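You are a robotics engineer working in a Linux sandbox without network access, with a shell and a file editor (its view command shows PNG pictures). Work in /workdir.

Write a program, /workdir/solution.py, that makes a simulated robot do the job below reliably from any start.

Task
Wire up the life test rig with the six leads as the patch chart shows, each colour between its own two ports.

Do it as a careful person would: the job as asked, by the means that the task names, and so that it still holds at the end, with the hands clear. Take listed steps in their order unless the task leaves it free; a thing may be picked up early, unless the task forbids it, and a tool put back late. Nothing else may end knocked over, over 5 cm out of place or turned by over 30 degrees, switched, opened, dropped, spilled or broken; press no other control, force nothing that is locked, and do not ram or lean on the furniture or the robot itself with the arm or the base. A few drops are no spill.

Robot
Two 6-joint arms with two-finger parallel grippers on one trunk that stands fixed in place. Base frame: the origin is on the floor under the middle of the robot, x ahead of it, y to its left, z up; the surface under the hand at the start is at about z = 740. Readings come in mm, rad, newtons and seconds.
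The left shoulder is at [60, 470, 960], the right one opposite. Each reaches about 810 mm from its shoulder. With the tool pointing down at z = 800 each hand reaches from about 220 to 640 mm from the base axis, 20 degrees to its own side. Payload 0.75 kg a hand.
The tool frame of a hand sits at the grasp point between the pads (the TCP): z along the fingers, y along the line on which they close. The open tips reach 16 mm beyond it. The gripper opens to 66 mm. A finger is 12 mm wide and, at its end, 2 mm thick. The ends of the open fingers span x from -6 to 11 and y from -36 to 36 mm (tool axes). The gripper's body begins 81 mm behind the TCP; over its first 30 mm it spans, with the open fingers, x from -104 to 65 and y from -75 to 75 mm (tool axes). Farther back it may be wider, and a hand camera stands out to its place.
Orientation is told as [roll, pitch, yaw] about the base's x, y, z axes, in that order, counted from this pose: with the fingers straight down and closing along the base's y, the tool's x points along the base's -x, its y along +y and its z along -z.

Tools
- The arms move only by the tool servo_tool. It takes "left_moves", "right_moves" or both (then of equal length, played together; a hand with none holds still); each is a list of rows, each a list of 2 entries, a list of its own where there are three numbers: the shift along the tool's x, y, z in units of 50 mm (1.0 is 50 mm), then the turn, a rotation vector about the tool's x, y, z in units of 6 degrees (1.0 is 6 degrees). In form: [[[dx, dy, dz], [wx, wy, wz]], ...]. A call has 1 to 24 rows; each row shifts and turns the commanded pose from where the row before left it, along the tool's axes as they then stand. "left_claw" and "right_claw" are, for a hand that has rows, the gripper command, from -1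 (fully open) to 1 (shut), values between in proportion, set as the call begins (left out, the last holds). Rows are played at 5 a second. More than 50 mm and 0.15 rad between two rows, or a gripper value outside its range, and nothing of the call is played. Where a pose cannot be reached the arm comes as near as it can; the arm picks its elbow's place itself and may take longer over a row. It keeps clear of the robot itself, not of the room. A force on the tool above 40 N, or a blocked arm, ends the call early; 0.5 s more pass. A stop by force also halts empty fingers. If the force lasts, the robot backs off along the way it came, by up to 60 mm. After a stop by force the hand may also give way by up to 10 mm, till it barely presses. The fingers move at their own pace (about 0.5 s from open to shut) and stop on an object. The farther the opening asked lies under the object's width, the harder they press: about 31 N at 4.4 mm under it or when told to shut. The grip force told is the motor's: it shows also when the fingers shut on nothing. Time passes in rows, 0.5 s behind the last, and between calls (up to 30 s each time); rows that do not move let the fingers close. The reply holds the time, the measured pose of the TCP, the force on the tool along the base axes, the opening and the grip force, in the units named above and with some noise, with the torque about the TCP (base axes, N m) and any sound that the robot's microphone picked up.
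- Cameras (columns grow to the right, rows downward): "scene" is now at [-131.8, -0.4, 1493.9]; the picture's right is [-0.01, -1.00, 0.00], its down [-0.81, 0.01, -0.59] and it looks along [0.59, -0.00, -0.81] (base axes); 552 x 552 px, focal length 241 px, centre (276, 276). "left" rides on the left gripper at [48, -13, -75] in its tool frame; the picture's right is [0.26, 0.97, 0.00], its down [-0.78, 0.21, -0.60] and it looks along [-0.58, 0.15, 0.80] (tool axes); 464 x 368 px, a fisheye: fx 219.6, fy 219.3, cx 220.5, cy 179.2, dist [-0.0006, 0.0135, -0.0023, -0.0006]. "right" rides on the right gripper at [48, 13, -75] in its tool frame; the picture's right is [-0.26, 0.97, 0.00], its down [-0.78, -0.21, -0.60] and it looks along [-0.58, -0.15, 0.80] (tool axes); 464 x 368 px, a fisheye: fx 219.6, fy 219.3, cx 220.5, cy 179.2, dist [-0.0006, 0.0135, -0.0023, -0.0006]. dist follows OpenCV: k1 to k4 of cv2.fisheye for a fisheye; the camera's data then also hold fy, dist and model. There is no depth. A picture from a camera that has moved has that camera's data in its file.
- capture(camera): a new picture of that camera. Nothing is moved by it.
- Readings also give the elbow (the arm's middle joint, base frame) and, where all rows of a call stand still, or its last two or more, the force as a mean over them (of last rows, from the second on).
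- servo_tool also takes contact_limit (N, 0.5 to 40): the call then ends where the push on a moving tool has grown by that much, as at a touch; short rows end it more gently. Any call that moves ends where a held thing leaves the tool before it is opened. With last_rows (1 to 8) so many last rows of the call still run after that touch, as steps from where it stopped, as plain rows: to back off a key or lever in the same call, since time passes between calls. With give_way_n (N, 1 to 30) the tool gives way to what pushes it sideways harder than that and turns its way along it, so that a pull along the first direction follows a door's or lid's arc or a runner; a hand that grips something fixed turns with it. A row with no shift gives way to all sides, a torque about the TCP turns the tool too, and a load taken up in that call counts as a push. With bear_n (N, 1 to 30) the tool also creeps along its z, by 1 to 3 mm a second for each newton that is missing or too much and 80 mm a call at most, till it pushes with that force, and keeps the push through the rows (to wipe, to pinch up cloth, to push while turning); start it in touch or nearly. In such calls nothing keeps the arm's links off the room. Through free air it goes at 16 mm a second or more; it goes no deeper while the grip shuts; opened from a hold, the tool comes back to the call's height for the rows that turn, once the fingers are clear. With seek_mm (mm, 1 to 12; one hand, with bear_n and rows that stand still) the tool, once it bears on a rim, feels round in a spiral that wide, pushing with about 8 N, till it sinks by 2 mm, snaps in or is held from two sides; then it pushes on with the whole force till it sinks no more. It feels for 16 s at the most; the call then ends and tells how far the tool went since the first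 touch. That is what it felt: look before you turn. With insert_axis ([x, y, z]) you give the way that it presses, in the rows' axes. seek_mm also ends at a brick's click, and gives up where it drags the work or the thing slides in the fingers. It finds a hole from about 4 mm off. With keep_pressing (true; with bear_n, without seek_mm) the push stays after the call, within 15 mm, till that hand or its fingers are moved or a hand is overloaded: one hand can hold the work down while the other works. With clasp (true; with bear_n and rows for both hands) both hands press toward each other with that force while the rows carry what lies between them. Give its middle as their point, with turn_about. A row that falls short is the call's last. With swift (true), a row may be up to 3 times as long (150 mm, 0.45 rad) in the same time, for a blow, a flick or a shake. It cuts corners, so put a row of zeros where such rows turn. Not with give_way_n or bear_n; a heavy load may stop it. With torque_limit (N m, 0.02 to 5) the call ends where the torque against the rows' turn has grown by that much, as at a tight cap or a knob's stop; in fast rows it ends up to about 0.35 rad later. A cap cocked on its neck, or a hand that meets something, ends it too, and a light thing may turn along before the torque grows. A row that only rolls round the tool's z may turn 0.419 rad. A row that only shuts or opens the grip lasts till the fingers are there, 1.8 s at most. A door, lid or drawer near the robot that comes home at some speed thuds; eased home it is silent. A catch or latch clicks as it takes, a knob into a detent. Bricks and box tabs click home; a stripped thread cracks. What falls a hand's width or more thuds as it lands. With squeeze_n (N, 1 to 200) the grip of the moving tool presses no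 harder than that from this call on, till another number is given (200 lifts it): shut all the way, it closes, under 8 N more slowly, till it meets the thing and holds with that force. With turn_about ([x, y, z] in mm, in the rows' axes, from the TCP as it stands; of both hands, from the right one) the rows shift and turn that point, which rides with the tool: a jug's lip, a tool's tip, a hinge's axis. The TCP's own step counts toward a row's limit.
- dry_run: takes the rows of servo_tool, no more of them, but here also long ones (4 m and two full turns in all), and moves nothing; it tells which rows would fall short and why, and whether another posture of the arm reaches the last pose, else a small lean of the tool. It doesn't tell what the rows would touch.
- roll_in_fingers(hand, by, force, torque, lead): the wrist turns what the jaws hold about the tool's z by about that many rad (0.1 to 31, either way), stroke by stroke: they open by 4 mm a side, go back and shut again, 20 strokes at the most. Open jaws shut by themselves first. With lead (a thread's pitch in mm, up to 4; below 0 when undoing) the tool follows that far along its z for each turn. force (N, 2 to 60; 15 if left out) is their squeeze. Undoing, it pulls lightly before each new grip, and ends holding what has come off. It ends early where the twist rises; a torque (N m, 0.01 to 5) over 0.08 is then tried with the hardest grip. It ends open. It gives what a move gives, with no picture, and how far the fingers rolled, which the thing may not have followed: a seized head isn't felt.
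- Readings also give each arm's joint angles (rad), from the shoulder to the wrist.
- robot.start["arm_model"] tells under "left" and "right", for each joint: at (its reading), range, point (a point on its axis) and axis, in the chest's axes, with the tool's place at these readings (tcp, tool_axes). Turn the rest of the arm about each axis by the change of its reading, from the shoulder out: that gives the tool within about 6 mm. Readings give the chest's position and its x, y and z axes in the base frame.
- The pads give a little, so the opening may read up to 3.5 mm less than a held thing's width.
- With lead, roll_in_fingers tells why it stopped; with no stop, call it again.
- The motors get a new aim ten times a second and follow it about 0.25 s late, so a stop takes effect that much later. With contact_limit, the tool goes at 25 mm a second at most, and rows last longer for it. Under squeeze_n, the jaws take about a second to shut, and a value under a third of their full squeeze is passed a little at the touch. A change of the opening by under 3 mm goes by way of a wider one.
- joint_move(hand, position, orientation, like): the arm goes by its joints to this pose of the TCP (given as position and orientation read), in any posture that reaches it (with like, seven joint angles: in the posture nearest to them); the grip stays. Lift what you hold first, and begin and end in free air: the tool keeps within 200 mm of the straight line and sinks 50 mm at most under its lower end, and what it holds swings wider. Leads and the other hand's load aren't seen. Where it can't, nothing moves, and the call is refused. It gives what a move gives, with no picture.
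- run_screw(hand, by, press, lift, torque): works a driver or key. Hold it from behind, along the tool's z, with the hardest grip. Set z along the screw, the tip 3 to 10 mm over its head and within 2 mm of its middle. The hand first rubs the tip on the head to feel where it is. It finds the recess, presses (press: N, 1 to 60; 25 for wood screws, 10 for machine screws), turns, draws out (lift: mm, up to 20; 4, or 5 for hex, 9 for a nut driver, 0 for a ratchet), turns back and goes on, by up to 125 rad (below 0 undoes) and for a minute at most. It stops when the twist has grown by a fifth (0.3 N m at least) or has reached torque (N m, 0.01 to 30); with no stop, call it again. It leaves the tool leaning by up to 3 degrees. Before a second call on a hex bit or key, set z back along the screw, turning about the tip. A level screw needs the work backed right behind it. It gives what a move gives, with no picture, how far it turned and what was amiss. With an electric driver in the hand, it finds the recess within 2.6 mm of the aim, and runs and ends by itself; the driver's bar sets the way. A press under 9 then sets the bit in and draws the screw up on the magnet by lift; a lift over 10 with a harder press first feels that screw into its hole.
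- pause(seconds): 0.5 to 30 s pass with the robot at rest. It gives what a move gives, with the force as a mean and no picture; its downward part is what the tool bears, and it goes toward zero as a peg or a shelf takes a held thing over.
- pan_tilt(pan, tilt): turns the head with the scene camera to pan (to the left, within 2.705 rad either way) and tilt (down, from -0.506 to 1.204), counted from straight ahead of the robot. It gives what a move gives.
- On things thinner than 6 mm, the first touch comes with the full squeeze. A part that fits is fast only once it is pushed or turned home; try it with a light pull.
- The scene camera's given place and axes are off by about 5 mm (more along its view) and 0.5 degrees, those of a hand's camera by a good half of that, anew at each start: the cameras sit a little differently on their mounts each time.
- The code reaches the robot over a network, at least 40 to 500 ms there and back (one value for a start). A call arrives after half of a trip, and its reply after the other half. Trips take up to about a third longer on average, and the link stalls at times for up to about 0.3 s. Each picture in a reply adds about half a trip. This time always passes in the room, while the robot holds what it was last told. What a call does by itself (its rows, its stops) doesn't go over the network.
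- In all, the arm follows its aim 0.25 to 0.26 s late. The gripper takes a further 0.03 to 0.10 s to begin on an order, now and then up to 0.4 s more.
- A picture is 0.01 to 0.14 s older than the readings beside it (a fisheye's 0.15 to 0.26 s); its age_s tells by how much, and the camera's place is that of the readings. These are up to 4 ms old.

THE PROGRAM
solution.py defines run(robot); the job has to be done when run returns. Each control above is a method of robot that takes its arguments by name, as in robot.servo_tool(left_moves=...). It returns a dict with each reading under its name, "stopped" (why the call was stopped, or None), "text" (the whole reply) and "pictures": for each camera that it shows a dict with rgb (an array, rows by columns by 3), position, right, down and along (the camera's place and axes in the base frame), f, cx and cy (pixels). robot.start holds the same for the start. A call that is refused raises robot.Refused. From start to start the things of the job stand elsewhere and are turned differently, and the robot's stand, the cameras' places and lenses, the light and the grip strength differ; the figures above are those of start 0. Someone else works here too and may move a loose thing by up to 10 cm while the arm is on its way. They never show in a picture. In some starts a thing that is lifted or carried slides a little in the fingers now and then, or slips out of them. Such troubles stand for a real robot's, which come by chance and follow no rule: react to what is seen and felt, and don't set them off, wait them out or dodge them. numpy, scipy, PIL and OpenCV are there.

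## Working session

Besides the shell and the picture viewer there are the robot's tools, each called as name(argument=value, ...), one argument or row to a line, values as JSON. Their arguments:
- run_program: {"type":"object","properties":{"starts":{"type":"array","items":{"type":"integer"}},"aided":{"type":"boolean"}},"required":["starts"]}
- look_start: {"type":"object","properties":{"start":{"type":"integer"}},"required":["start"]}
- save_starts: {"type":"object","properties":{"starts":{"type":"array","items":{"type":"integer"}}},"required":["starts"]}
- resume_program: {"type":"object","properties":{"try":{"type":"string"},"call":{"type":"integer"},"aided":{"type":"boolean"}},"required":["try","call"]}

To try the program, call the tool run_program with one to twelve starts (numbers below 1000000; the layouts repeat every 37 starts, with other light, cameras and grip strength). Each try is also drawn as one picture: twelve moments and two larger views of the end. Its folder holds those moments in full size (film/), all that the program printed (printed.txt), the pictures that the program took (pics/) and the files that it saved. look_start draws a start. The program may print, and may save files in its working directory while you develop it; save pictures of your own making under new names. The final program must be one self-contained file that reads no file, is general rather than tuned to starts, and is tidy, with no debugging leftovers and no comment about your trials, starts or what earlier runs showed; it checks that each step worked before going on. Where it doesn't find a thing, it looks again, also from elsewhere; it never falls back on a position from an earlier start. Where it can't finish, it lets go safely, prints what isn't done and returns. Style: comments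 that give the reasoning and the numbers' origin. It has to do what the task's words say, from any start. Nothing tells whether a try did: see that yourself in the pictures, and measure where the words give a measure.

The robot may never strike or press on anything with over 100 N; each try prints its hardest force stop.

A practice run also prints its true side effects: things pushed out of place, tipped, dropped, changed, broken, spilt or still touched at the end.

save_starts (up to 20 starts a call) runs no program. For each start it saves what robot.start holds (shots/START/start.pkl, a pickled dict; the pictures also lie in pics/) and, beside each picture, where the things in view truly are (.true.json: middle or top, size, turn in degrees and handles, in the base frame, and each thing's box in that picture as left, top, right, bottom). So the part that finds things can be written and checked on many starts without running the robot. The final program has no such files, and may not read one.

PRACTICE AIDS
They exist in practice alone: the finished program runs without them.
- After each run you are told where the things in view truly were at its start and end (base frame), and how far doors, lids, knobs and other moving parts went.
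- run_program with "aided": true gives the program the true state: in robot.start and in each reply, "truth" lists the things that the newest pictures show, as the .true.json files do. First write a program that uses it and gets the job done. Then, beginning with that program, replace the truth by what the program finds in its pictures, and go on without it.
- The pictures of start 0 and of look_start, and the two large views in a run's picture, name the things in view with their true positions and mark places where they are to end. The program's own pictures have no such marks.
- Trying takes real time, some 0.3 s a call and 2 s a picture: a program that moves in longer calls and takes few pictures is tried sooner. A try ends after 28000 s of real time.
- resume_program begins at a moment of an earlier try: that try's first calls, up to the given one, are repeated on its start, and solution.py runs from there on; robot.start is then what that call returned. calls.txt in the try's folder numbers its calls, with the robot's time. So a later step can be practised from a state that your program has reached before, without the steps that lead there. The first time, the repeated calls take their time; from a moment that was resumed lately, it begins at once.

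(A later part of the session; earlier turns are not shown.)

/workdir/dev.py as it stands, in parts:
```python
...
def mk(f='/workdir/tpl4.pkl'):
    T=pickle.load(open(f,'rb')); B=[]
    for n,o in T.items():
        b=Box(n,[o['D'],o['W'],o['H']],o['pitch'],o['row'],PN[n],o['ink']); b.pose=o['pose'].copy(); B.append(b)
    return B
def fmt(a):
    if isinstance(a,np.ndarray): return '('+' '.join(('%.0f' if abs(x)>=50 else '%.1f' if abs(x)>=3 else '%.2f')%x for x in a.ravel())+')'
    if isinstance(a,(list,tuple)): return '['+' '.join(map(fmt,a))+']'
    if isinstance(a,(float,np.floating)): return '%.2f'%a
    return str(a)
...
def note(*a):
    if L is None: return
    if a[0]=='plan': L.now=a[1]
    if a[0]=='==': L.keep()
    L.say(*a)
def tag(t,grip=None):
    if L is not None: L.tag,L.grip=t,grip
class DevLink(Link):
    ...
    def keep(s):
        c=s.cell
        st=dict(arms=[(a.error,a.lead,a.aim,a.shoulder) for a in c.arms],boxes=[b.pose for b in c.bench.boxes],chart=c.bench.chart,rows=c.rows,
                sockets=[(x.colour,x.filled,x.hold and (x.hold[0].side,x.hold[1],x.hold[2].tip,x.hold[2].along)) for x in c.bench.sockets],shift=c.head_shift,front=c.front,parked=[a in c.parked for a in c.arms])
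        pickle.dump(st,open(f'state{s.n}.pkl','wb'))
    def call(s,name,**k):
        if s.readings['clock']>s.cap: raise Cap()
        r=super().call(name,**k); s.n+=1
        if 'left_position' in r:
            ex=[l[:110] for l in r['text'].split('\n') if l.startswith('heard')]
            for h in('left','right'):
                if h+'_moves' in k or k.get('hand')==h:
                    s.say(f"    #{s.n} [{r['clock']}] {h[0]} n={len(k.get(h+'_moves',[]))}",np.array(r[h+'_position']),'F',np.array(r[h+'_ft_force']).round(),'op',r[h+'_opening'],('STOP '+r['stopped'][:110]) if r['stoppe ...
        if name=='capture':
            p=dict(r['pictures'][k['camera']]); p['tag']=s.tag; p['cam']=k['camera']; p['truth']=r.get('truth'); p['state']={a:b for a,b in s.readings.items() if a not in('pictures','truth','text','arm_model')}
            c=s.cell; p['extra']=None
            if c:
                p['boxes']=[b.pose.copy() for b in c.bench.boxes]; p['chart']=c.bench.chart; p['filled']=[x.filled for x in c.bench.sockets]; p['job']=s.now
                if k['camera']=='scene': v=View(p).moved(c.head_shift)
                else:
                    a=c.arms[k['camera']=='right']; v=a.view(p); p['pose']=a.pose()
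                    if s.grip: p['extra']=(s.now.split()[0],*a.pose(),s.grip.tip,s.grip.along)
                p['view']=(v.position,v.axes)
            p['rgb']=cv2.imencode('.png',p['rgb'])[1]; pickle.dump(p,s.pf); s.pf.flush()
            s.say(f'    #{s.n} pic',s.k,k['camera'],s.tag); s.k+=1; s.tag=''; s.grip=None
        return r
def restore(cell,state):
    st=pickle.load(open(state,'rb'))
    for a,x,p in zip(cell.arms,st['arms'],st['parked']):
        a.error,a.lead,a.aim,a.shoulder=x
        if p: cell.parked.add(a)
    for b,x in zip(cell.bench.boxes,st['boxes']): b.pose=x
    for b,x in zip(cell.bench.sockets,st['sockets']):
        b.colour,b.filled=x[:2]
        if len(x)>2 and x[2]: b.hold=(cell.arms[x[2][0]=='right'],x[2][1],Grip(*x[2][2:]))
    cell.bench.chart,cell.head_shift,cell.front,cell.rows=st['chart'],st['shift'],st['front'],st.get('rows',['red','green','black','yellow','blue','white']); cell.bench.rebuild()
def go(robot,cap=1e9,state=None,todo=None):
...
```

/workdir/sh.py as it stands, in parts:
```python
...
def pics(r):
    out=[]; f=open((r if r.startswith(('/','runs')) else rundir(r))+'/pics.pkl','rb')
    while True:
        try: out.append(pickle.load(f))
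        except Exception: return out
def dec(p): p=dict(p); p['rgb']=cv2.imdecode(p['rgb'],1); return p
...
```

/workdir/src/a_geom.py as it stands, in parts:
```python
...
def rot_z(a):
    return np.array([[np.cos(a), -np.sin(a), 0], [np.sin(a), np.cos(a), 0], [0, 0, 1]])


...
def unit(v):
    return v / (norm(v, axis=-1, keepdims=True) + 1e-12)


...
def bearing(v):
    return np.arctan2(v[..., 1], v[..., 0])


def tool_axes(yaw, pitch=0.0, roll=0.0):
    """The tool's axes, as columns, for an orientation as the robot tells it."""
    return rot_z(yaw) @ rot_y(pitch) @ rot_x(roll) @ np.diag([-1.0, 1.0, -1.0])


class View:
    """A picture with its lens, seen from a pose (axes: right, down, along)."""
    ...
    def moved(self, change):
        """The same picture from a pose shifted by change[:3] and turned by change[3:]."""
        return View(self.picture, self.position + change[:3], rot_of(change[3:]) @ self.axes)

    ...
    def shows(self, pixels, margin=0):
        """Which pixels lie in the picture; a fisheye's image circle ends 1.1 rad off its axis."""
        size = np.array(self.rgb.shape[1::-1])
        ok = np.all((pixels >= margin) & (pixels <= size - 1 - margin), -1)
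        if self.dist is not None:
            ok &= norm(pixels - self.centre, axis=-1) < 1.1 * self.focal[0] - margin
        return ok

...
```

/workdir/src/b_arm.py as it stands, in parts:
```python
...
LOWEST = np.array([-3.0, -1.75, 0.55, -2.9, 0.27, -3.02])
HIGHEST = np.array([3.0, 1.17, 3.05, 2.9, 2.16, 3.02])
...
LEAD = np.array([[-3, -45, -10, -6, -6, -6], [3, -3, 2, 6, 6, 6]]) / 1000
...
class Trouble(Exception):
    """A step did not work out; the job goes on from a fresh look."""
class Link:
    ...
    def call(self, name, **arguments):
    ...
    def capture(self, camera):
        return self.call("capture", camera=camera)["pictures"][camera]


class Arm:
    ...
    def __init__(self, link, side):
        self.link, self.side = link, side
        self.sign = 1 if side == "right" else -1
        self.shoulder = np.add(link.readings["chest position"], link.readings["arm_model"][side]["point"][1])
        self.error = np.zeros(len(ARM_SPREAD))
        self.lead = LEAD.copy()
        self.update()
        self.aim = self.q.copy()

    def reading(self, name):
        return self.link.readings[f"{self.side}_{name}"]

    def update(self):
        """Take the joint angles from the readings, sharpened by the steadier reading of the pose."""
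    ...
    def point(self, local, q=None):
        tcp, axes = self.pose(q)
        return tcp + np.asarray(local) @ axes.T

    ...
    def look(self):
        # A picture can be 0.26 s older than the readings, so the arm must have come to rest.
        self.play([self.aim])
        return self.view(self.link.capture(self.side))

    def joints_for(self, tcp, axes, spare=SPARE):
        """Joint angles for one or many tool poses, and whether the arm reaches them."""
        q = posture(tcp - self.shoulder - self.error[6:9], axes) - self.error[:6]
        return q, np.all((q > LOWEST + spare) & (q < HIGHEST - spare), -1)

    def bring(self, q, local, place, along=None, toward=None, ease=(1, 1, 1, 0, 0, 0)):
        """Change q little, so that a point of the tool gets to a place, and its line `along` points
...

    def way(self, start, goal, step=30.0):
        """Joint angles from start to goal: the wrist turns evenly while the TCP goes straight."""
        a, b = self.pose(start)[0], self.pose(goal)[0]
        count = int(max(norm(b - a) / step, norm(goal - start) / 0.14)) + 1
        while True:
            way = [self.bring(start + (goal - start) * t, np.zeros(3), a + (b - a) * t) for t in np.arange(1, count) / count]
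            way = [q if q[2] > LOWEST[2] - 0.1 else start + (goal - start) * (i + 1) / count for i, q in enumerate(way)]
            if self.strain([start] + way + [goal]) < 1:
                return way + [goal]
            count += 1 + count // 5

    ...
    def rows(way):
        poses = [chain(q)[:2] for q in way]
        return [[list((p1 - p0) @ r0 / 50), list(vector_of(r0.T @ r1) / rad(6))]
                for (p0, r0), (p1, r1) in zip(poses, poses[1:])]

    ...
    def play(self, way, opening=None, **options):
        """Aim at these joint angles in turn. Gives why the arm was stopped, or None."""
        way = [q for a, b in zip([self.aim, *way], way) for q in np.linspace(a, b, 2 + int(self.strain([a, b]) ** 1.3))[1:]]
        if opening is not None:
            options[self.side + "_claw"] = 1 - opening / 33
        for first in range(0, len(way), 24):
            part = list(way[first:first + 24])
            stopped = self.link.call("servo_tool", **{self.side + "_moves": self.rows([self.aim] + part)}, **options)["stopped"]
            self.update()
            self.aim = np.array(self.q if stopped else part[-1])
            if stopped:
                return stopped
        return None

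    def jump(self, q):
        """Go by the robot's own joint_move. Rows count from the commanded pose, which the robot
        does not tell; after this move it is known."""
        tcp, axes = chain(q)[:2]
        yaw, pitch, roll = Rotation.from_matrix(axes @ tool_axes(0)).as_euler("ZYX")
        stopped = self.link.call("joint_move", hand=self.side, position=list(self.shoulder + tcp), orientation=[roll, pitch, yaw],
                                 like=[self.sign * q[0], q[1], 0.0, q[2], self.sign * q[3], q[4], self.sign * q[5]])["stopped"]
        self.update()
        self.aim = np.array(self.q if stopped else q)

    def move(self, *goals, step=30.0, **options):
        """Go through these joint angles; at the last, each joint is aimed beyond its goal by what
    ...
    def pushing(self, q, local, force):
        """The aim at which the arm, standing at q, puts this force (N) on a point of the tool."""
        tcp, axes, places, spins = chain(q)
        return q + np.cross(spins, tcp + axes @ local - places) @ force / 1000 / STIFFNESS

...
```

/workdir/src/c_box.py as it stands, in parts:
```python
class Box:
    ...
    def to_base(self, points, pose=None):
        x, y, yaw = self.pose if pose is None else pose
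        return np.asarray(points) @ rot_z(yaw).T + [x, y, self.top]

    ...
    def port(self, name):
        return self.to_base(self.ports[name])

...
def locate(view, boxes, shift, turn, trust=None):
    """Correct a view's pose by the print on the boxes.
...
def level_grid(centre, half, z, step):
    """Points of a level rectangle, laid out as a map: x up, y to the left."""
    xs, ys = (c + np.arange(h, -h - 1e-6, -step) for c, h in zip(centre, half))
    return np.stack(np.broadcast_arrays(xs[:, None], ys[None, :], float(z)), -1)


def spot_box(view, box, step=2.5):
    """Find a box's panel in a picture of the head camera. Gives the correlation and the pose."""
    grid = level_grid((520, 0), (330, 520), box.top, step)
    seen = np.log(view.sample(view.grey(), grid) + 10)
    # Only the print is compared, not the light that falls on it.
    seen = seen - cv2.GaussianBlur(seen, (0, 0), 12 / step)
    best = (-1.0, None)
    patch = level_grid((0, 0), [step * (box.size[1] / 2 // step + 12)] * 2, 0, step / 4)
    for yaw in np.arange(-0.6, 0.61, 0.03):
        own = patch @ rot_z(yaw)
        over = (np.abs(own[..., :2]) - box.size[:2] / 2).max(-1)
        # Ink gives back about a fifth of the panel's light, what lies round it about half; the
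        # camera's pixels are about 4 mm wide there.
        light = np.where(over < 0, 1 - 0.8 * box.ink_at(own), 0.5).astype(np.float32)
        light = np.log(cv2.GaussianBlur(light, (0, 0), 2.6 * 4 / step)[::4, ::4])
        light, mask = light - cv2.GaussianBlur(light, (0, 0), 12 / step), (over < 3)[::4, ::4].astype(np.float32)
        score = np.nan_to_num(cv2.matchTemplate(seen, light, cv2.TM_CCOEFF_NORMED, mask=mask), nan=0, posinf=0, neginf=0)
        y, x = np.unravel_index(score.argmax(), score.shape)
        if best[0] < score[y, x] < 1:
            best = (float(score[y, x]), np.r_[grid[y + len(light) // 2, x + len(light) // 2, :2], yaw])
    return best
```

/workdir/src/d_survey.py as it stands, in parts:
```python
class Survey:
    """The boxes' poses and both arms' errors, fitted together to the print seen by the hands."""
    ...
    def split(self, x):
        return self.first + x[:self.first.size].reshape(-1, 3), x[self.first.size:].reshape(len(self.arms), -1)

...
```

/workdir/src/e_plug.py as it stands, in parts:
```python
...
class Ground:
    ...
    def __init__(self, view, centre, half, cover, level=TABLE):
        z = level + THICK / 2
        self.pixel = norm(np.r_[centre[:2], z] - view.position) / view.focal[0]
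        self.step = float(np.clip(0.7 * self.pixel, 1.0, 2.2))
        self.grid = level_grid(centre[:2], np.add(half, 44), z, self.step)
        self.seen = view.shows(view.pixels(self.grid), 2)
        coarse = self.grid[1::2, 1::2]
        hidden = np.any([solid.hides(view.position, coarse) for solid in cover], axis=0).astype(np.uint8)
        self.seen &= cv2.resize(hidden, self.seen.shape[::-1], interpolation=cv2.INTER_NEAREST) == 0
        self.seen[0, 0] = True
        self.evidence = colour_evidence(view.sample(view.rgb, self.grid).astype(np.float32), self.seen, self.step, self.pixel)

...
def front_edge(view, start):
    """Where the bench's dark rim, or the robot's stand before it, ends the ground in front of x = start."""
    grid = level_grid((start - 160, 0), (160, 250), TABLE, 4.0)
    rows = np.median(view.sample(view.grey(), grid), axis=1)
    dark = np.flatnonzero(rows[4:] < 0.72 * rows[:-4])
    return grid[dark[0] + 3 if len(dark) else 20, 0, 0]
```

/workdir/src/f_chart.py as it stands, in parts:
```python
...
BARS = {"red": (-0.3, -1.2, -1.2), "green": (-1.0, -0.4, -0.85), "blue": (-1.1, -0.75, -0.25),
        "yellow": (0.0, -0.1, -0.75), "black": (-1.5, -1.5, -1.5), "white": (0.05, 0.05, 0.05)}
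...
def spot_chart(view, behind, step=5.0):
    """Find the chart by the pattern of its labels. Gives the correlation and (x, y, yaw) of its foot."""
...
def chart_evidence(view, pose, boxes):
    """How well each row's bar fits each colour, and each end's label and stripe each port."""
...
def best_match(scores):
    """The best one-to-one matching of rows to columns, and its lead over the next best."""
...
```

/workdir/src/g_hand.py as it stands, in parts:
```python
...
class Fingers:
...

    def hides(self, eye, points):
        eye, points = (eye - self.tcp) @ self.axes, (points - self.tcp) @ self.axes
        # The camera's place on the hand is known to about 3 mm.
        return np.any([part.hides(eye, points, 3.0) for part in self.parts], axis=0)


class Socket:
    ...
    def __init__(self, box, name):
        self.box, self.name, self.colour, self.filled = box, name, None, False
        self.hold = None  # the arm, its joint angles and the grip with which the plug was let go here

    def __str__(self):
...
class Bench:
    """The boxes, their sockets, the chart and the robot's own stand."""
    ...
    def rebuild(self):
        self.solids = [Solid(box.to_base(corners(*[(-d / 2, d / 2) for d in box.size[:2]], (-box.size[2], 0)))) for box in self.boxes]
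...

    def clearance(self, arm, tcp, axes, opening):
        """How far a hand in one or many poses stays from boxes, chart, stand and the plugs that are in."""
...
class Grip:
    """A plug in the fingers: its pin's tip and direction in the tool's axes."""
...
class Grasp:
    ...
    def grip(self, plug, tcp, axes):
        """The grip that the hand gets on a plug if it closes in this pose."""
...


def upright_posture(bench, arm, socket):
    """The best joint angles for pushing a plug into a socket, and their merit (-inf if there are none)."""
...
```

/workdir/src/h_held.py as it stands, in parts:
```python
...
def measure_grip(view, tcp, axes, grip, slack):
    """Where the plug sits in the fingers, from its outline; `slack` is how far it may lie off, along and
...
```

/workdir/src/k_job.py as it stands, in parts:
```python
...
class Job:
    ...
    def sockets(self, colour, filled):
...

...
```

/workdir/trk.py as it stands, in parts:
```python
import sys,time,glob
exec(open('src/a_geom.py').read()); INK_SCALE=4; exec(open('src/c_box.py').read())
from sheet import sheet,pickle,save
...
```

```bash
cd /workdir; python - <<'E'
import re
def sub(f,a,b):
    s=open(f).read(); assert s.count(a)==1,(f,a,s.count(a)); open(f,'w').write(s.replace(a,b))
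f='src/b_arm.py'
sub(f,"""        self.lead = LEAD.copy()
        self.update()
        self.aim = self.q.copy()
""","""        self.lead = LEAD.copy()
        self.update()
        self.aim = self.q.copy()
        self.adrift = False  # whether the robot's commanded pose may differ from `aim`
""")
sub(f,"""            stopped = self.link.call("servo_tool", **{self.side + "_moves": self.rows([self.aim] + part)}, **options)["stopped"]
            self.update()
            self.aim = np.array(self.q if stopped else part[-1])
            if stopped:
                return stopped
        return None
""","""            reply = self.link.call("servo_tool", **{self.side + "_moves": self.rows([self.aim] + part)}, **options)
            self.update()
            self.aim = np.array(self.q if reply["stopped"] else part[-1])
            self.adrift |= "out of reach" in reply["text"]
            if reply["stopped"]:
                return reply["stopped"]
        return None
""")
sub(f,"""        self.aim = np.array(self.q if stopped else q)

    def move""","""        self.aim, self.adrift = np.array(self.q if stopped else q), False

    def move""")
sub(f,"""    def way(self, start, goal, step=30.0):""",'''    def passing(self, q, place):
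        """Joint angles like q with the TCP at a place, the wrist straightened as far as that needs; or None."""
        for bend in np.linspace(q[4], 0.4, 5):
            there = self.bring(np.r_[q[:4], bend, q[5]], np.zeros(3), place)
            if np.all((there > LOWEST) & (there < HIGHEST)) and norm(self.pose(there)[0] - place) < 5:
                return there
        return None

    def way(self, start, goal, step=30.0):''')
f='src/c_box.py'
sub(f,'''def spot_box(view, box, step=2.5):
    """Find a box's panel in a picture of the head camera. Gives the correlation and the pose."""
    grid = level_grid((520, 0), (330, 520), box.top, step)
''','''def spot_box(view, box, centre=(520, 0), half=(330, 520), step=2.5):
    """Find a box's panel in a picture of the head camera. Gives the correlation and the pose."""
    grid = level_grid(centre, half, box.top, step)
''')
sub('dev.py',"ex=[l[:110] for l in r['text'].split('\\n') if l.startswith('heard')]","ex=[l[:150] for l in r['text'].split('\\n') if l.startswith('heard') or 'out of reach' in l]\n            if 'squeeze_n' in k: ex+=[r['left_grasp_force'],r['right_grasp_force']]")
sub('dev.py',"(s.now.split()[0],","((s.now or 'red').split()[0],")
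sub('dev.py',"sockets=[(x.colour,x.filled,x.hold and (x.hold[0].side,x.hold[1],x.hold[2].tip,x.hold[2].along)) for x in c.bench.sockets]","sockets=[(x.colour,x.filled) for x in c.bench.sockets]")
sub('dev.py',"""        if len(x)>2 and x[2]: b.hold=(cell.arms[x[2][0]=='right'],x[2][1],Grip(*x[2][2:]))
""","")
sub('src/g_hand.py',"""        self.hold = None  # the arm, its joint angles and the grip with which the plug was let go here
""","")
E
cat > t_spot.py <<'E'
from sh import *
from dev import *
import time
B=mk()
for s in (1,3,5,6,8,10,11,12):
    S=[p for p in pics(f'25_{s}') if p['cam']=='scene']
    for p in (S[1],S[len(S)//2],S[-1]):
        p=dec(p); v=View(p,*p['view']); t=time.process_time(); out=''
        for b,pose in zip(B,p['boxes']):
            b.pose=pose; sc,q=spot_box(v,b,pose[:2],(260,260)); out+=f' {sc:.2f} {fmt((q-pose)*[1,1,100])}'
        print(s,sum(p['filled']),out,'%.1f'%(time.process_time()-t))
E
python t_spot.py
```

```text
1 0  0.73 (2.50 0.00 -0.15) 0.83 (0.00 0.00 0.28) 0.77 (0.00 0.00 0.29) 6.5
1 3  0.60 (0.00 0.00 -0.15) 0.83 (0.00 0.00 0.28) 0.72 (0.00 0.00 0.29) 6.7
1 5  0.54 (0.00 0.00 -0.15) 0.83 (0.00 0.00 0.28) 0.68 (0.00 0.00 0.29) 6.9
3 0  0.77 (0.00 0.00 -1.24) 0.91 (0.00 0.00 0.92) 0.78 (0.00 0.00 1.40) 6.6
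3 2  0.70 (0.00 0.00 -1.24) 0.91 (0.00 0.00 0.92) 0.67 (0.00 0.00 1.40) 6.3
3 5  0.62 (0.00 0.00 -1.24) 0.91 (0.00 0.00 0.92) 0.61 (0.00 0.00 1.40) 6.0
5 0  0.83 (0.00 0.00 -2.48) 0.85 (2.50 0.00 -2.41) 0.76 (0.00 0.00 -0.51) 5.3
5 4  0.68 (0.00 0.00 -2.48) 0.83 (2.50 0.00 -2.41) 0.58 (0.00 0.00 -0.51) 4.8
5 5  0.58 (-10.0 10.0 -5.5) 0.83 (2.50 0.00 -2.41) 0.59 (0.00 0.00 -3.5) 6.1
6 0  0.86 (0.00 0.00 -1.38) 0.91 (0.00 0.00 -0.28) 0.86 (0.00 0.00 0.27) 6.2
6 4  0.73 (0.00 0.00 -1.38) 0.83 (0.00 0.00 -0.28) 0.65 (0.00 0.00 0.27) 5.1
6 7  0.51 (82 -120 -22.4) 0.90 (0.00 0.00 -0.28) 0.64 (-62 32.5 -14.7) 4.6
8 0  0.86 (0.00 0.00 -0.28) 0.90 (0.00 0.00 -0.23) 0.87 (2.50 0.00 -0.23) 5.1
8 2  0.85 (-17.5 -37.5 -6.3) 0.90 (0.00 0.00 -0.23) 0.76 (-27.5 -10.0 26.8) 4.7
8 2  0.85 (-17.5 -40.0 -6.3) 0.90 (0.00 0.00 -0.23) 0.76 (-27.5 -10.0 26.8) 5.1
10 0  0.85 (0.00 0.00 -0.01) 0.85 (0.00 0.00 -0.50) 0.83 (0.00 0.00 1.71) 4.9
10 3  0.74 (0.00 0.00 -0.01) 0.85 (0.00 0.00 -0.50) 0.73 (0.00 0.00 1.71) 6.0
10 6  0.67 (0.00 0.00 -0.01) 0.85 (0.00 0.00 -0.50) 0.58 (-2.50 -2.50 4.7) 5.1
11 0  0.83 (0.00 0.00 1.18) 0.89 (0.00 0.00 -1.20) 0.88 (0.00 0.00 -0.07) 5.9
11 4  0.72 (0.00 0.00 -1.82) 0.89 (0.00 0.00 -1.20) 0.71 (0.00 0.00 -0.07) 6.1
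11 7  0.66 (0.00 0.00 -1.82) 0.88 (0.00 0.00 -1.20) 0.49 (0.00 0.00 -0.07) 6.9
12 0  0.80 (0.00 0.00 2.90) 0.91 (-2.50 0.00 -0.18) 0.82 (2.50 2.50 3.9) 7.0
12 2  0.71 (0.00 0.00 2.90) 0.91 (-2.50 0.00 -0.18) 0.74 (2.50 2.50 3.9) 7.3
12 2  0.69 (0.00 0.00 2.90) 0.91 (-2.50 0.00 -0.18) 0.74 (2.50 2.50 3.9) 6.9
```

```bash
cd /workdir; python - <<'E'
def sub(f,a,b):
    s=open(f).read(); assert s.count(a)==1,(f,a,s.count(a)); open(f,'w').write(s.replace(a,b))
f='src/c_box.py'
sub(f,'''def spot_box(view, box, centre=(520, 0), half=(330, 520), step=2.5):
    """Find a box's panel in a picture of the head camera. Gives the correlation and the pose."""
    grid = level_grid(centre, half, box.top, step)
''','''def spot_box(view, box, around=(520, 0, 0), reach=(200, 380, 0.6), step=2.5):
    """Find a box's panel in a picture of the head camera, within `reach` of a pose. Gives the correlation and the pose."""
    grid = level_grid(around[:2], np.add(reach[:2], step * (box.size[1] / 2 // step + 12)), box.top, step)
''')
sub(f,"for yaw in np.arange(-0.6, 0.61, 0.03):","for yaw in around[2] + np.arange(-reach[2], reach[2] + 0.01, 0.03):")
f='src/e_plug.py'
sub(f,"solid.hides(view.position, coarse) for solid in cover","solid.hides(view.position, coarse, 3.0) for solid in cover")
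f='src/g_hand.py'
sub(f,"""    def hides(self, eye, points):
        eye, points = (eye - self.tcp) @ self.axes, (points - self.tcp) @ self.axes
        # The camera's place on the hand is known to about 3 mm.
        return np.any([part.hides(eye, points, 3.0) for part in self.parts], axis=0)""","""    def hides(self, eye, points, margin):
        eye, points = (eye - self.tcp) @ self.axes, (points - self.tcp) @ self.axes
        return np.any([part.hides(eye, points, margin) for part in self.parts], axis=0)""")
sub('src/e_plug.py',"        coarse = self.grid[1::2, 1::2]\n","        coarse = self.grid[1::2, 1::2]\n        # The camera's place is known to about 3 mm.\n")
E
cat > src/i_cell.py <<'E'
# ---------------------------------------------------------------------------
# Moving about, and getting to know the bench.
# ---------------------------------------------------------------------------
CRUISE = TABLE + 195  # the fingers pass over the arches of the leads that are in


class Cell:
    """The robot at its bench. One arm works at a time while the other is parked."""

    def __init__(self, link, boxes):
        self.link, self.bench = link, Bench(boxes)
        self.arms = [Arm(link, "left"), Arm(link, "right")]
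        self.parked = set()
        self.head_shift = np.zeros(6)  # what the head camera's given pose is off by
        self.front = None  # x of the bench's front edge
        self.held = None  # the grasp in which a plug is held
        self.jolted = False  # whether something has happened that may have shifted a box

    def park_pose(self, arm):
        # Above and beside the leads: out of the other arm's way and out of the head camera's view.
        return arm.joints_for(np.array([290.0, -500.0 * arm.sign, 1020.0]), tool_axes(0))[0]

    def park(self, arm):
        if arm not in self.parked:
            self.travel(arm, self.park_pose(arm))
            self.parked.add(arm)

    def raised(self, arm, q):
        tcp, axes = arm.pose(q)
        if tcp[2] > CRUISE - 10:
            return q
        above = np.r_[tcp[:2], CRUISE]
        straight, reached = arm.joints_for(above, axes, spare=0)
        return straight if reached and norm(straight - q) < 0.9 else arm.bring(q, np.zeros(3), above)

    def routes(self, arm, goal, via):
        """Ways to a goal, the best first: straight if it is near, else up, across and down; by nearer
        and higher places if the chart or the stand is in the way."""
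        (a, a_axes), (b, b_axes) = arm.pose(), arm.pose(goal)
        up, down = self.raised(arm, arm.q), self.raised(arm, goal)
        detours = [[np.r_[min(a[0], b[0]) - back, (a[1] + b[1]) / 2, max(CRUISE + 30, (a[2] + b[2]) / 2)]] for back in (0, 90)]
        if not via and norm((a - b)[:2]) < 90 and norm(goal - arm.q) < 1.2 and min(a[2], b[2]) < TABLE + 80:
            yield [goal]
        for places in [via] * bool(via) + [[]] + detours:
            between = [arm.passing(q, place) for q, place in zip(np.linspace(up, down, len(places) + 2)[1:], places)]
            route = [arm.q, up, *[q for q in between if q is not None], down, goal]
            yield [q for before, q in zip(route, route[1:]) if q is not before] or [goal]

    def room(self, arm, route, opening):
        """The least clearance of the hand on a route from where it stands."""
        way = [arm.q] + [q for a, b in zip([arm.q, *route], route) for q in arm.way(a, b, 45)]
        return self.bench.clearance(arm, *map(np.array, zip(*map(arm.pose, way))), opening).min()

    def travel(self, arm, goal, opening=None, via=()):
        for other in self.arms:
            if other is not arm:
                self.park(other)
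        self.parked.discard(arm)
        width = int(max(arm.reading("opening"), opening or 0) / 4 + 1) * 4
        if arm.adrift:
            note("adrift")
            arm.move(self.raised(arm, arm.q))
            arm.jump(arm.q)
        for dodge in ([-70, 0, 5], [-30, -70 * arm.sign, 5], [-30, 70 * arm.sign, 5], None):
            start, best = arm.q, (-np.inf, None)
            enough = min(25, *[self.bench.clearance(arm, *arm.pose(q), width) - 3 for q in (start, goal)])
            for route in self.routes(arm, goal, list(via)):
                best = max(best, (self.room(arm, route, width), route), key=lambda option: option[0])
                if best[0] >= enough:
                    break
            if best[0] < min(enough, 0):
                raise Trouble("no free way for the hand")
            stopped = arm.move(*best[1], step=32 if self.held else 44, opening=opening)
            if self.held and arm.reading("opening") < 8:
                raise Trouble("the plug slipped out of the fingers")
            if not stopped:
                # Friction and sag keep a joint within 0.05 rad of its aim.
                arm.adrift |= np.abs(arm.aim - arm.q - LEAD.mean(0)).max() > 0.06
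                return
            note("travel stopped", stopped)
            # Most likely a cable has caught. Pulling on would drag a box, so go back, and slip out on the level.
            self.jolted = True
            passed = np.argmin([norm(arm.pose(q)[0] - arm.pose()[0]) for q in best[1]])
            arm.move(*best[1][:passed][::-1], start)
            if self.held or dodge is None:
                break
            tcp, axes = arm.pose()
            aside = arm.passing(arm.q, tcp + rot_z(bearing(tcp - arm.shoulder)) @ dodge)
            if aside is not None and self.room(arm, [aside], width) > min(enough, 2):
                arm.move(aside, step=15)
        raise Trouble(stopped)

    def vantage(self, arm, target, distance, pitches, turns):
        """Joint angles from which the hand camera sees a place past its own fingers; None if there are none."""
        camera, sight = np.array([48, 13 * arm.sign, -75]), unit(np.array([-0.2, 0, 1]))
        for pitch, turn in itertools.product(pitches, turns):
            axes = tool_axes(bearing(target - arm.shoulder) - arm.sign * rad(turn), rad(pitch))
            tcp = target - axes @ (camera + distance * sight)
            q, reached = arm.joints_for(tcp, axes)
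            if reached and self.bench.clearance(arm, tcp, axes, 68) > 25:
                return q
        return None

    def head_view(self):
        for arm in self.arms:
            self.park(arm)
        return View(self.link.capture("scene")).moved(self.head_shift)

    def overview(self):
        """A picture of the bench by the head camera. The boxes are measured anew if one has moved."""
        view = self.head_view()
        for box in self.bench.boxes:
            score, pose = spot_box(view, box, box.pose, (25, 25, 0.09))
            # A panel under its leads still correlates by 0.5, and is placed to 3 mm and 0.04 rad.
            if score < 0.4 or norm(pose[:2] - box.pose[:2]) > 7 or abs(pose[2] - box.pose[2]) > 0.07:
                note("MOVED", box.name, score, pose - box.pose)
                self.jolted = True
        if self.jolted:
            for box in self.bench.boxes:
                box.pose = spot_box(view, box, box.pose, (150, 150, 0.51))[1]
            self.bench.rebuild()
            self.survey()
            view = self.head_view()
        return view

    def survey(self):
        """Place the boxes and both arms to a millimetre, from eight close looks."""
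        bench, self.jolted = self.bench, False
        survey, (front, *rear) = Survey(bench.boxes, self.arms), sorted(bench.boxes, key=lambda box: box.pose[0])
        # The hand keeps above the arches of the leads.
        distance = 240 if any(socket.filled for socket in bench.sockets) else 200
        for arm in self.arms:
            near, far = sorted(rear, key=lambda box: arm.sign * box.pose[1])
            middles = [box.to_base(np.zeros(3)) for box in (front, near, far)]
            for target, pitches, turns in ((middles[0], (10, 0, -10, -20, -30), (45, 30)), (middles[1], (-10, -20, -30), (-10, 0)),
                                           ((middles[1] + middles[2]) / 2, (-45, -55), (25, 35, 15)), (middles[0], (-45, -55), (-25, -35, 0, 25))):
                q = self.vantage(arm, target, distance, pitches, turns)
                if q is not None:
                    self.travel(arm, q, opening=66)
                    tag("survey")
                    located = locate(arm.look(), bench.boxes, 8, 0.08)
                    note("survey", located and len(located[1]))
                    if located:
                        survey.add(arm, *located[:2])
                        survey.fit(5)
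        if len({sight[0] for sight in survey.sights}) < len(self.arms):
            raise Trouble("the hands do not see the boxes")
        survey.fit()
        shift = np.mean([box.pose for box in bench.boxes] - survey.first, axis=0)[:2]
        self.head_shift[:2] += shift
        bench.chart[:2] += shift
        bench.rebuild()
        note("boxes", [box.pose for box in bench.boxes], "shift", self.head_shift[:2], [arm.error for arm in self.arms])

    def prepare(self):
        bench = self.bench
        for arm in self.arms:
            arm.jump(self.park_pose(arm))
            self.parked.add(arm)
        self.link.call("pan_tilt", pan=0.0, tilt=0.94)
        self.link.call("pause", seconds=0.5)
        view = self.head_view()
        for box in bench.boxes:
            score, box.pose = spot_box(view, box)
            note(box.name, score, box.pose)
        front, *rear = sorted(bench.boxes, key=lambda box: box.pose[0])
        score, bench.chart = spot_chart(view, np.mean([box.pose for box in rear], axis=0))
        self.front = front_edge(view, front.pose[0] - 75)
        note("chart", score, bench.chart, "front", self.front)
        bench.rebuild()
        colours, ports = chart_evidence(view, bench.chart, bench.boxes)
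        rows = [list(BARS)[k] for k in best_match(colours)[0]]
        for end, k in enumerate(best_match(ports)[0]):
            bench.sockets[k].colour = rows[end // 2]
        self.survey()
E
sed -i "s/,rows=c.rows,/,/; s/cell.bench.chart,cell.head_shift,cell.front,cell.rows=st\['chart'\],st\['shift'\],st\['front'\],st.get('rows',\['red','green','black','yellow','blue','white'\])/cell.bench.chart,cell.head_shift,cell.front=st['chart'],st['shift'],st['front']/" dev.py; grep -n rows dev.py; sed -n 30,95p src/f_chart.py
```

```text
    places = sheet_grid((0, 160), (230, 155), step)
    u, v = places[..., 0], places[..., 1]
    label = (np.abs(u[..., None] - LABELS).min(-1) < LABEL_SIZE[0] / 2) & (np.abs(v[..., None] - ROWS).min(-1) < LABEL_SIZE[1] / 2)
    title = (np.abs(u - 5) < 195) & (np.abs(v - 283) < 11)
    pattern = ((np.abs(u) < SHEET[0] / 2) & (v < SHEET[1] + 5)) - label * 1.0 - title * 0.4
    pattern = cv2.GaussianBlur(pattern.astype(np.float32), (0, 0), 0.7)
    return cv2.GaussianBlur(grey, (0, 0), 0.7) - cv2.GaussianBlur(grey, (0, 0), 8), pattern - cv2.GaussianBlur(pattern, (0, 0), 32 / step), places


def spot_chart(view, behind, step=5.0):
    """Find the chart by the pattern of its labels. Gives the correlation and (x, y, yaw) of its foot."""
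    grey, pattern, places = chart_pattern(view, step)
    band, best = sheet_grid((0, 160), (630, 155), step), (-1.0, None)
    for x, yaw in itertools.product(behind[0] + np.arange(0, 260, 12), np.arange(-0.35, 0.36, 0.05)):
        pose = np.array([x, behind[1], yaw])
        score = cv2.matchTemplate(view.sample(grey, on_sheet(pose, band)), pattern, cv2.TM_CCOEFF_NORMED)[0]
        if score.max() > best[0]:
            best = (score.max(), pose + (400 - step * score.argmax()) * heading(yaw + np.pi / 2))
    fit = minimize(lambda p: -np.corrcoef(view.sample(grey, on_sheet(p, places)).ravel(), pattern.ravel())[0, 1], best[1],
                   method="Nelder-Mead", options={"initial_simplex": best[1] + np.r_[np.zeros((1, 3)), np.diag([5, 4, 0.02])], "maxfev": 120})
    return -fit.fun, fit.x


def label_of(box, port, blur):
    """How a port's label should look, a pixel to the mm: the panel's word, as large as fits."""
    centre, half = min(box.marks, key=lambda mark: norm(mark[0] - box.ports[port] - [-22, 0, 0]))
    word = box.ink_at(centre + level_grid((0, 0), half[:2], 0, 0.25))
    x, y, w, h = cv2.boundingRect((word > 0.5).astype(np.uint8))
    scale = min(43 / w, 22 / h)
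    move = np.array([[scale, 0, 24.5 - scale * (x + w / 2 - 0.5)], [0, scale, 15 - scale * (y + h / 2 - 0.5)]])
    label = cv2.warpAffine(cv2.GaussianBlur(word, (0, 0), 0.5 / scale), move, (50, 31))
    return cv2.GaussianBlur(np.pad(label, 8, constant_values=1), (0, 0), blur)[10:-10, 10:-10]


def chart_evidence(view, pose, boxes):
    """How well each row's bar fits each colour, and each end's label and stripe each port."""
    light = np.log(view.rgb.astype(np.float32) + 8)

    def patch(centre, half):
        return view.sample(light, on_sheet(pose, sheet_grid(centre, half, 1.0)))

    def shade(centre, half, beside):
        return np.mean(patch(centre, half), (0, 1)) - np.median(patch(np.add(centre, beside), half), (0, 1))

    bars = np.array([shade((0, v), (25, 3), (0, 21)) for v in ROWS])
    colours = -norm(bars[:, None] - np.array(list(BARS.values())), axis=2)
    pixel = norm(on_sheet(pose, SHEET * [0, 0.5]) - view.position) / view.focal[0]
    labels = [[label_of(box, port, k * pixel) for k in (0.45, 0.7)] for box in boxes for port in box.ports]
    shades = np.array([STRIPE_SHADE[box.name] for box in boxes for _ in box.ports])
    ports = []
    for v, (u, stripe) in itertools.product(ROWS, zip(LABELS, STRIPES)):
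        seen = np.exp(patch((u, v), LABEL_SIZE / 2 + 4).mean(2))
        words = [max(cv2.matchTemplate(seen, t, cv2.TM_CCOEFF_NORMED).max() for t in pair) for pair in labels]
        ports.append(words - 0.3 * norm(shade((stripe, v + 12), (1, 2), (-25, 0))[[0, 2]] - shades, axis=1))
    return colours, np.array(ports)


def best_match(scores):
    """The best one-to-one matching of rows to columns, and its lead over the next best."""
    rows, columns = linear_sum_assignment(scores, maximize=True)
    others = []
    for cell in zip(rows, columns):
        barred = scores.copy()
        barred[cell] = -1e3
        others.append(barred[linear_sum_assignment(barred, maximize=True)].sum())
    return columns, scores[rows, columns].sum() - max(others)
```

```bash
cd /workdir; cat > st_grip.py <<'E'
import sys,glob,re,numpy as np
def vecs(l): return [np.array(list(map(float,s.split()))) for s in re.findall(r'\((.*?)\)',l)]
for run in sys.argv[1:]:
  for d in sorted(glob.glob(f'/workdir/runs/{int(run):03d}_*')):
    out={'l':'','r':''}; g=None
    for l in open(d+'/log.txt'):
        if l.startswith('plan'): side=l.split()[6][0]; col=l.split()[1][:3]
        if l.startswith('grip'): g=vecs(l); s=None
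        if l.startswith('sight') and g and s is None: s=vecs(l)[1]
        if l.startswith('PECK 0') and g:
            w=l.split(); al=g[2]
            out[side]+=f' | {col} {(g[1]-g[0])@al:+.1f} {(s-g[1])@al:+.1f} y {g[1][1]:+.1f} {s[1]:+.1f} '+('ok' if w[2]=='True' else f'X{float(w[3]):.1f}')
    for k in out:
        if out[k]: print(d[-2:],k,out[k])
E
python st_grip.py 25
```

```text
t1 l  | blu -1.4 -1.9 y +0.0 -0.2 ok | blu -2.0 -1.7 y -0.3 -0.6 X0.6 | yel +0.2 -1.8 y +0.2 +0.0 ok | yel -0.6 -0.7 y -0.6 -0.4 X1.7
t1 r  | whi -1.8 +0.2 y +0.5 +0.3 ok | whi -1.1 -0.6 y -0.4 +0.3 ok
10 l  | blu -0.8 -0.9 y -0.9 +0.2 ok | blu -0.1 -2.1 y -0.0 -0.7 ok | yel +0.2 -2.2 y -0.9 +0.3 ok | yel +0.0 -0.2 y -1.2 -0.3 ok
10 r  | whi -0.9 +1.4 y +0.2 -0.1 ok | whi -1.7 -0.1 y -0.1 -0.3 ok | bla -3.5 +0.6 y +0.1 -0.2 X13.9 | bla -3.5 +0.2 y -1.4 +0.2 X-1.2
11 l  | blu -1.4 -0.5 y -1.1 +0.5 ok | blu -0.6 -1.5 y +0.2 +0.5 X1.1 | yel +0.9 -1.2 y +1.2 +0.7 ok | yel -0.4 -1.6 y -1.6 +0.5 X1.7
11 r  | whi -2.6 -0.6 y +0.2 +0.3 ok | whi -1.7 -0.4 y +1.1 +0.1 ok | bla -1.4 +0.0 y +1.3 +0.5 ok
12 l  | blu -1.2 -1.2 y -1.5 -1.2 X1.1 | blu +0.8 -0.9 y -1.7 -1.6 ok | blu -2.1 -7.4 y +1.2 +1.3 X-7.5
12 r  | whi -1.3 -0.3 y +0.1 +0.2 X0.4 | whi -1.1 +0.0 y -0.8 +0.0 ok
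t2 r  | whi -2.5 +0.3 y +0.8 +0.4 ok | whi -4.1 +1.7 y +0.7 -0.1 X17.1
t3 l  | blu +0.4 -1.3 y +0.8 +1.4 X1.1 | yel -0.1 -1.0 y +0.5 +1.1 ok
t3 r  | whi -1.6 -0.6 y -0.8 -0.7 ok | whi -1.4 -1.0 y +0.1 -1.2 ok | blu -0.9 -0.4 y +0.1 -0.3 ok | yel +2.6 +6.1 y -3.2 -3.4 X31.8
t4 l  | blu -0.9 -0.9 y +2.4 +2.1 X1.7
t4 r  | whi -0.9 -0.9 y -1.8 -1.3 X0.9 | whi -0.2 -1.1 y -0.4 -1.3 X2.0 | whi -0.4 -0.4 y -2.1 -3.7 ok
t5 l  | blu -0.2 +0.4 y -0.1 -0.1 ok | yel -0.4 +0.4 y +0.1 +0.2 X0.5
t5 r  | whi -1.2 -0.8 y +0.9 -0.1 X0.6 | whi -1.6 -0.3 y +0.9 +0.3 ok | blu -1.1 -1.1 y -0.6 +0.1 ok | bla -2.2 -1.1 y -0.5 +0.3 X1.2
t6 l  | blu -0.4 -1.6 y -0.8 -0.6 X0.5 | blu -0.3 -1.6 y -0.9 -0.8 ok | yel -1.4 -0.9 y -1.1 -0.1 ok | yel -2.9 -0.3 y -1.6 -0.5 ok | bla -1.1 -0.9 y +1.4 -0.4 ok
t6 r  | whi -1.9 +0.1 y +0.2 +0.3 X0.2 | whi -0.6 -0.6 y +0.4 +0.1 ok
t7 l  | blu -2.6 +1.0 y -1.0 -0.5 X-0.2
t7 r  | whi -0.6 -0.8 y +0.6 +0.2 ok | whi -0.9 +0.0 y +1.5 +0.4 X0.7
t8 l  | blu -1.4 -0.4 y +1.4 +0.3 X-0.5 | yel +0.6 +0.3 y +0.1 +0.0 X-0.0
t8 r  | whi -0.9 -0.7 y +1.7 +1.2 ok | whi -1.3 -0.4 y +1.5 +1.0 ok
t9 l  | blu -0.6 +0.1 y -0.4 +0.0 ok | blu -1.5 +0.1 y -0.7 +0.7 ok
t9 r  | whi -2.3 -1.4 y -0.5 -0.1 ok
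```

```bash
cd /workdir; cat > src/j_insert.py <<'E'
# ---------------------------------------------------------------------------
# Plugging in. A port takes the pin from about 1.5 mm off, and a joint that is
# asked for a small step sticks and then slips by more than that. So turn and
# elbow are set above the panel, and the shoulder alone brings the pin down.
# ---------------------------------------------------------------------------
SHOULDER = np.eye(6)[1]
ABOVE = 12.0  # height of the pin for looking and lining up; the arm's height scatters by 3 mm
# How far the shoulder's aim lies above that of a descent, for it to stand and to rise.
STANDING, RISING = 0.018, 0.04


class PinGuess:
    """How far the pin may truly be from where it seems, ahead of the camera and to its left. A picture
    tells the direction to the pin but not its distance; each miss of the port narrows that down."""

    def __init__(self, ray):
        self.axes, self.slope = rot_z(bearing(ray)), -ray[2] / norm(ray[:2])
        self.offsets = level_grid((0, 0), (8, 3), 0, 0.25)
        self.odds = np.exp(-0.5 * np.sum(((self.offsets[..., :2] + [0.5, 0]) / [2.2, 0.8]) ** 2, -1))
        self.touches = 0

    def best(self):
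        # The port's mouth and the scatter of a descent together spread a try over about 1 mm.
        return self.axes @ self.offsets.reshape(-1, 3)[ndimage.gaussian_filter(self.odds, 4, mode="constant").argmax()]

    def missed(self, seeming):
        """Take in that the pin stood on the panel when it seemed to be this far from the port."""
        apart = norm((seeming @ self.axes + self.offsets)[..., :2], axis=-1)
        # A pin that is farther along the line of sight is also lower. On the rim it sinks by up to 0.8 mm.
        height = seeming[2] - self.slope * self.offsets[..., 0] + 0.8 * np.exp(-(apart / 2.6) ** 2)
        # All touches share the error of the plug's outline, so later ones tell less.
        self.touches += 1
        self.odds *= (1 - 0.9 * np.exp(-(apart / 1.4) ** 4)) * (0.02 + np.exp(-0.5 * (height / 0.8) ** 2)) ** (1 / self.touches ** 2)


class Insertion:
    """The way of a held plug into a socket. `goal` is the socket's place as this arm's readings count."""

    def __init__(self, cell, arm, socket, grip):
        self.cell, self.arm, self.socket, self.grip, self.goal = cell, arm, socket, grip, socket.place
        self.posture = upright_posture(cell.bench, arm, socket)[0]
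        self.lead = LEAD[1].copy()  # aim less reading: after a stroke, and for the shoulder after a descent
        self.view = None  # the latest picture
        self.snaps = cell.link.snaps

    def tip(self, q=None):
        return self.arm.point(self.grip.tip, q)

    def depth(self):
        return (self.goal - self.tip())[2]

    def snapped(self):
        return self.cell.link.snaps > self.snaps

    def swung(self, q, height):
        """These joint angles with the shoulder turned so that the pin is this high above the panel."""
        tip = self.tip(q)
        return q + SHOULDER * (tip[2] - self.goal[2] - height) / norm((tip - self.arm.shoulder)[:2])

    def play(self, way, **options):
        stopped = self.arm.play(way, **options)
        if self.arm.reading("opening") < 8:
            raise Trouble("the plug slipped out of the fingers")
        return stopped

    def approach(self, via=()):
        upright = self.arm.bring(self.posture, self.grip.tip, self.goal, self.grip.along, -UP, (1, 1, 1, 0.3, 1, 1))
        self.cell.travel(self.arm, self.swung(upright, ABOVE + 3), via=via)
        self.lead[1] = np.clip(self.arm.lead[1, 1], -0.016, 0.0)
        self.snaps = self.cell.link.snaps
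        self.sight((7, 2))

    def seen_goal(self):
        """Take a picture, and give the socket's place by the print on its box; None if too little of that shows."""
        tag(self.socket.colour, self.grip)
        self.view, box = self.arm.look(), self.socket.box
        for boxes, shift, turn in ((self.cell.bench.boxes, 2, 0.015), ([box], 3, 0.03), (self.cell.bench.boxes, 4, 0.04)):
            located = locate(self.view, boxes, shift, turn, box)
            if located and sum(match[0] is box for match in located[1]) >= 2:
                note("  marks", len(located[1]), shift)
                return self.view.position + self.view.axes @ located[0].axes.T @ (self.socket.place - located[0].position)
        return None

    def sight(self, slack):
        """Look at plug and panel in one picture, so that the arm's own errors drop out."""
        goal = self.seen_goal()
        if goal is None or norm(goal - self.socket.place) > 9:
            note("  unseen", goal)
            self.cell.jolted = True
            raise Trouble("the panel is not where it was")
        self.goal = goal
        self.grip, contrast = measure_grip(self.view, *self.arm.pose(), self.grip, slack)
        note("sight goal", self.goal - self.socket.place, "tip", self.grip.tip, contrast, "off", self.off(self.tip()))

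    def off(self, p):  # DEV
        return (p - self.goal) @ rot_z(bearing(self.arm.pose()[1][:, 2]))  # DEV

    def line_up(self, target, tolerance=0.7):
        """Set turn and elbow so that the shoulder will swing the pin on to a place on the panel.

        A stroke that is run again ends within about 0.7 mm of the same place, so it is repeated
        with its end corrected by a part of what it missed.
        """
        arm, back = self.arm, np.array([-0.014, 0, -0.026, 0, 0, 0])
        for k in range(7):
            miss = self.tip(self.swung(arm.q, 0)) - target
            note("  miss", self.off(miss + self.goal)[:2], -self.depth())
            if norm(miss[:2]) < tolerance + 0.15 * k and self.depth() < -3:
                return
            want = self.swung(arm.bring(arm.q, self.grip.tip, target), ABOVE - 2)
            if k:
                self.lead[[0, 2]] = np.clip(self.lead + 0.65 * (want - arm.q), LEAD[1] - 0.02, LEAD[1] + 0.02)[[0, 2]]
            aim = np.r_[(want + self.lead)[:3] - STANDING * SHOULDER[:3], arm.aim[3:]]
            first = aim + SHOULDER * np.interp(want[1] - arm.q[1], (-0.006, -0.003, 0.008, 0.012), (STANDING - RISING, 0, 0, STANDING))
            if self.play([first + back] * 2 + [aim + back * t for t in (0.55, 0.3, 0.1, 0)]):
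                self.cell.jolted = True
                raise Trouble("the hand met something")
        if norm((self.tip(self.swung(arm.q, 0)) - target)[:2]) > 4:
            raise Trouble("something holds the hand off the port")

    def lower(self, force):
        """Bring the pin down by the shoulder alone, till it presses with about this force. Gives how far
        the aims lie from the joints but for that force."""
        arm = self.arm
        aim = arm.aim.copy()
        aim[1] = arm.pushing(self.swung(arm.q, 0), self.grip.tip, -force * UP)[1] + self.lead[1]
        rest = arm.aim - arm.q
        self.play([arm.aim + (aim - arm.aim) * t for t in (0.45, 0.65, 0.8, 0.9, 1)])
        rest[1] = self.lead[1]
        note("  entry", self.off(self.tip()))
        return rest

    def push(self, rest, drift):
        """Push, harder step by step, till the plug snaps in (at about 9 N) or sinks no more.

        A plug pivots in the fingers, and jams in the port once it leans. So the hand is held over the port:
        where it entered, but for the share `drift` of its offset, which is put down to the plug's lean.
        """
        arm, force, trim = self.arm, 6.0, 0.0
        forward = unit(arm.pose()[1][:, 2] * [1, 1, 0])
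        entry = (self.tip() - self.goal) @ forward
        for _ in range(8):
            before, tip, snapped = self.depth(), self.tip(), self.snapped()
            miss = entry * np.interp(before, (3, 7), (1, 1 - drift)) - (tip - self.goal) @ forward
            trim = np.clip(trim + 0.6 * miss, -2.5, 2.5) if before > 2 else 0.0
            place = tip - 3 * UP * (before > 1.5) + (miss + trim) * forward
            aim = arm.pushing(arm.bring(arm.q, self.grip.tip, place, self.grip.along, -UP, np.ones(6)), self.grip.tip, -force * UP)
            stopped = self.play(list(np.linspace(arm.aim, aim + rest - [0, 0, 0.004, 0, 0, 0], 3)[1:]))
            note("  push", force, self.off(self.tip()), stopped or "")
            if snapped or stopped or not -2 < self.depth() < PIN + 4:
                return
            if self.snapped():
                force = max(force + 2, 11)
            elif self.depth() < before + 0.8 and force >= (9 if self.depth() < 3 else 15):
                return
            else:
                force = min(force + 3, 15)

    def ease(self):
        """Stop pressing, and hold the plug so lightly for a moment that the port sets it straight."""
        self.play([self.arm.rest()] * 2)
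        try:
            self.play([self.arm.aim] * 4, opening=0, squeeze_n=1.5)
        finally:
            self.arm.play([self.arm.aim] * 2, opening=0, squeeze_n=200)
        note("  eased", self.off(self.tip()))

    def pull(self):
        """Draw the pin straight out. Gives False if the plug holds against a light pull."""
        arm = self.arm
        self.play([arm.rest()] * 2)
        for _ in range(7):
            before = self.depth()
            if before < -4:
                return True
            above = self.tip() + min(6 + max(0, 9 - before), before + ABOVE) * UP
            arm.move(arm.bring(arm.q, self.grip.tip, above, self.grip.along, -UP, np.ones(6)), step=4)
            note("  pull", self.off(self.tip()))
        return self.depth() < -4

    def sweep(self):
        """Wipe cables off the port with the pin: to either side, then away from the arm. Each stroke
        passes 5 mm beside the hole, and ends where the plug's body clears what it has pushed."""
        arm, outward = self.arm, unit((self.goal - self.arm.shoulder) * [1, 1, 0])
        for turn in (np.pi / 2, -np.pi / 2, 0):
            way, beside = rot_z(turn) @ outward, -5 * (outward if turn else np.cross(UP, outward))
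            self.line_up(self.goal + beside - 6 * way, 1.5)
            self.lower(2)
            if self.depth() < 2:
                stroke = [arm.bring(arm.q, self.grip.tip, self.tip() + length * way) for length in range(4, 27, 4)]
                self.play([arm.aim + q - arm.q for q in stroke if self.cell.bench.clearance(arm, *arm.pose(q), 12) > 0] or [arm.aim])
                note("  swept", self.off(self.tip()))
            arm.move(self.swung(arm.q, ABOVE))

    def standing(self, goal):
        """How far the plug's body stands above the panel, given that its pin is in the port."""
        measure = measure_grip(self.view, *self.arm.pose(), self.grip, (3, 1))[0]
        ray = self.arm.point(measure.tip) - self.view.position
        return PIN + self.view.position[2] + ray[2] * norm((goal - self.view.position)[:2]) / norm(ray[:2]) - goal[2]

    def run(self):
        arm, swept = self.arm, False
        guess = PinGuess(self.tip() - self.view.position)
        for attempt in range(6):
            self.line_up(self.goal - guess.best())
            rest = self.lower(3)
            self.push(rest, 0.4)
            for _ in range(2):
                if not self.snapped() and 6 < self.depth() < PIN + 4:
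                    self.ease()
                    self.push(rest, 0.0)
            depth = self.depth()
            if self.snapped():
                self.play([arm.rest()])
            goal = self.seen_goal()
            goal = self.goal if goal is None else goal
            note("PECK", attempt, self.snapped(), depth, "seen", (self.tip() - goal) @ guess.axes, guess.best() @ guess.axes, "standing", self.standing(goal))
            if self.snapped():
                return self.release()
            if -2.5 < depth < 3.5:
                guess.missed(self.tip() - goal)
                continue
            if not self.pull():
                note("FAST")
                return self.release()
            if swept or depth > 0:
                break
            swept = True
            self.sweep()
            self.sight((4, 1))
        arm.move(self.swung(arm.q, ABOVE))
        raise Trouble("the plug does not go in")

    def release(self):
        arm = self.arm
        self.socket.filled = True
        self.play([arm.rest()])
        arm.play([arm.aim], opening=22)
        self.cell.held = None
        # The fingers leave along themselves, so that they slide out from under the cable.
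        tcp, axes = arm.pose()
        arm.move(arm.bring(arm.q, np.zeros(3), tcp - 40 * axes[:, 2] + 15 * UP), step=15)
E
```

```text
(no output)
```

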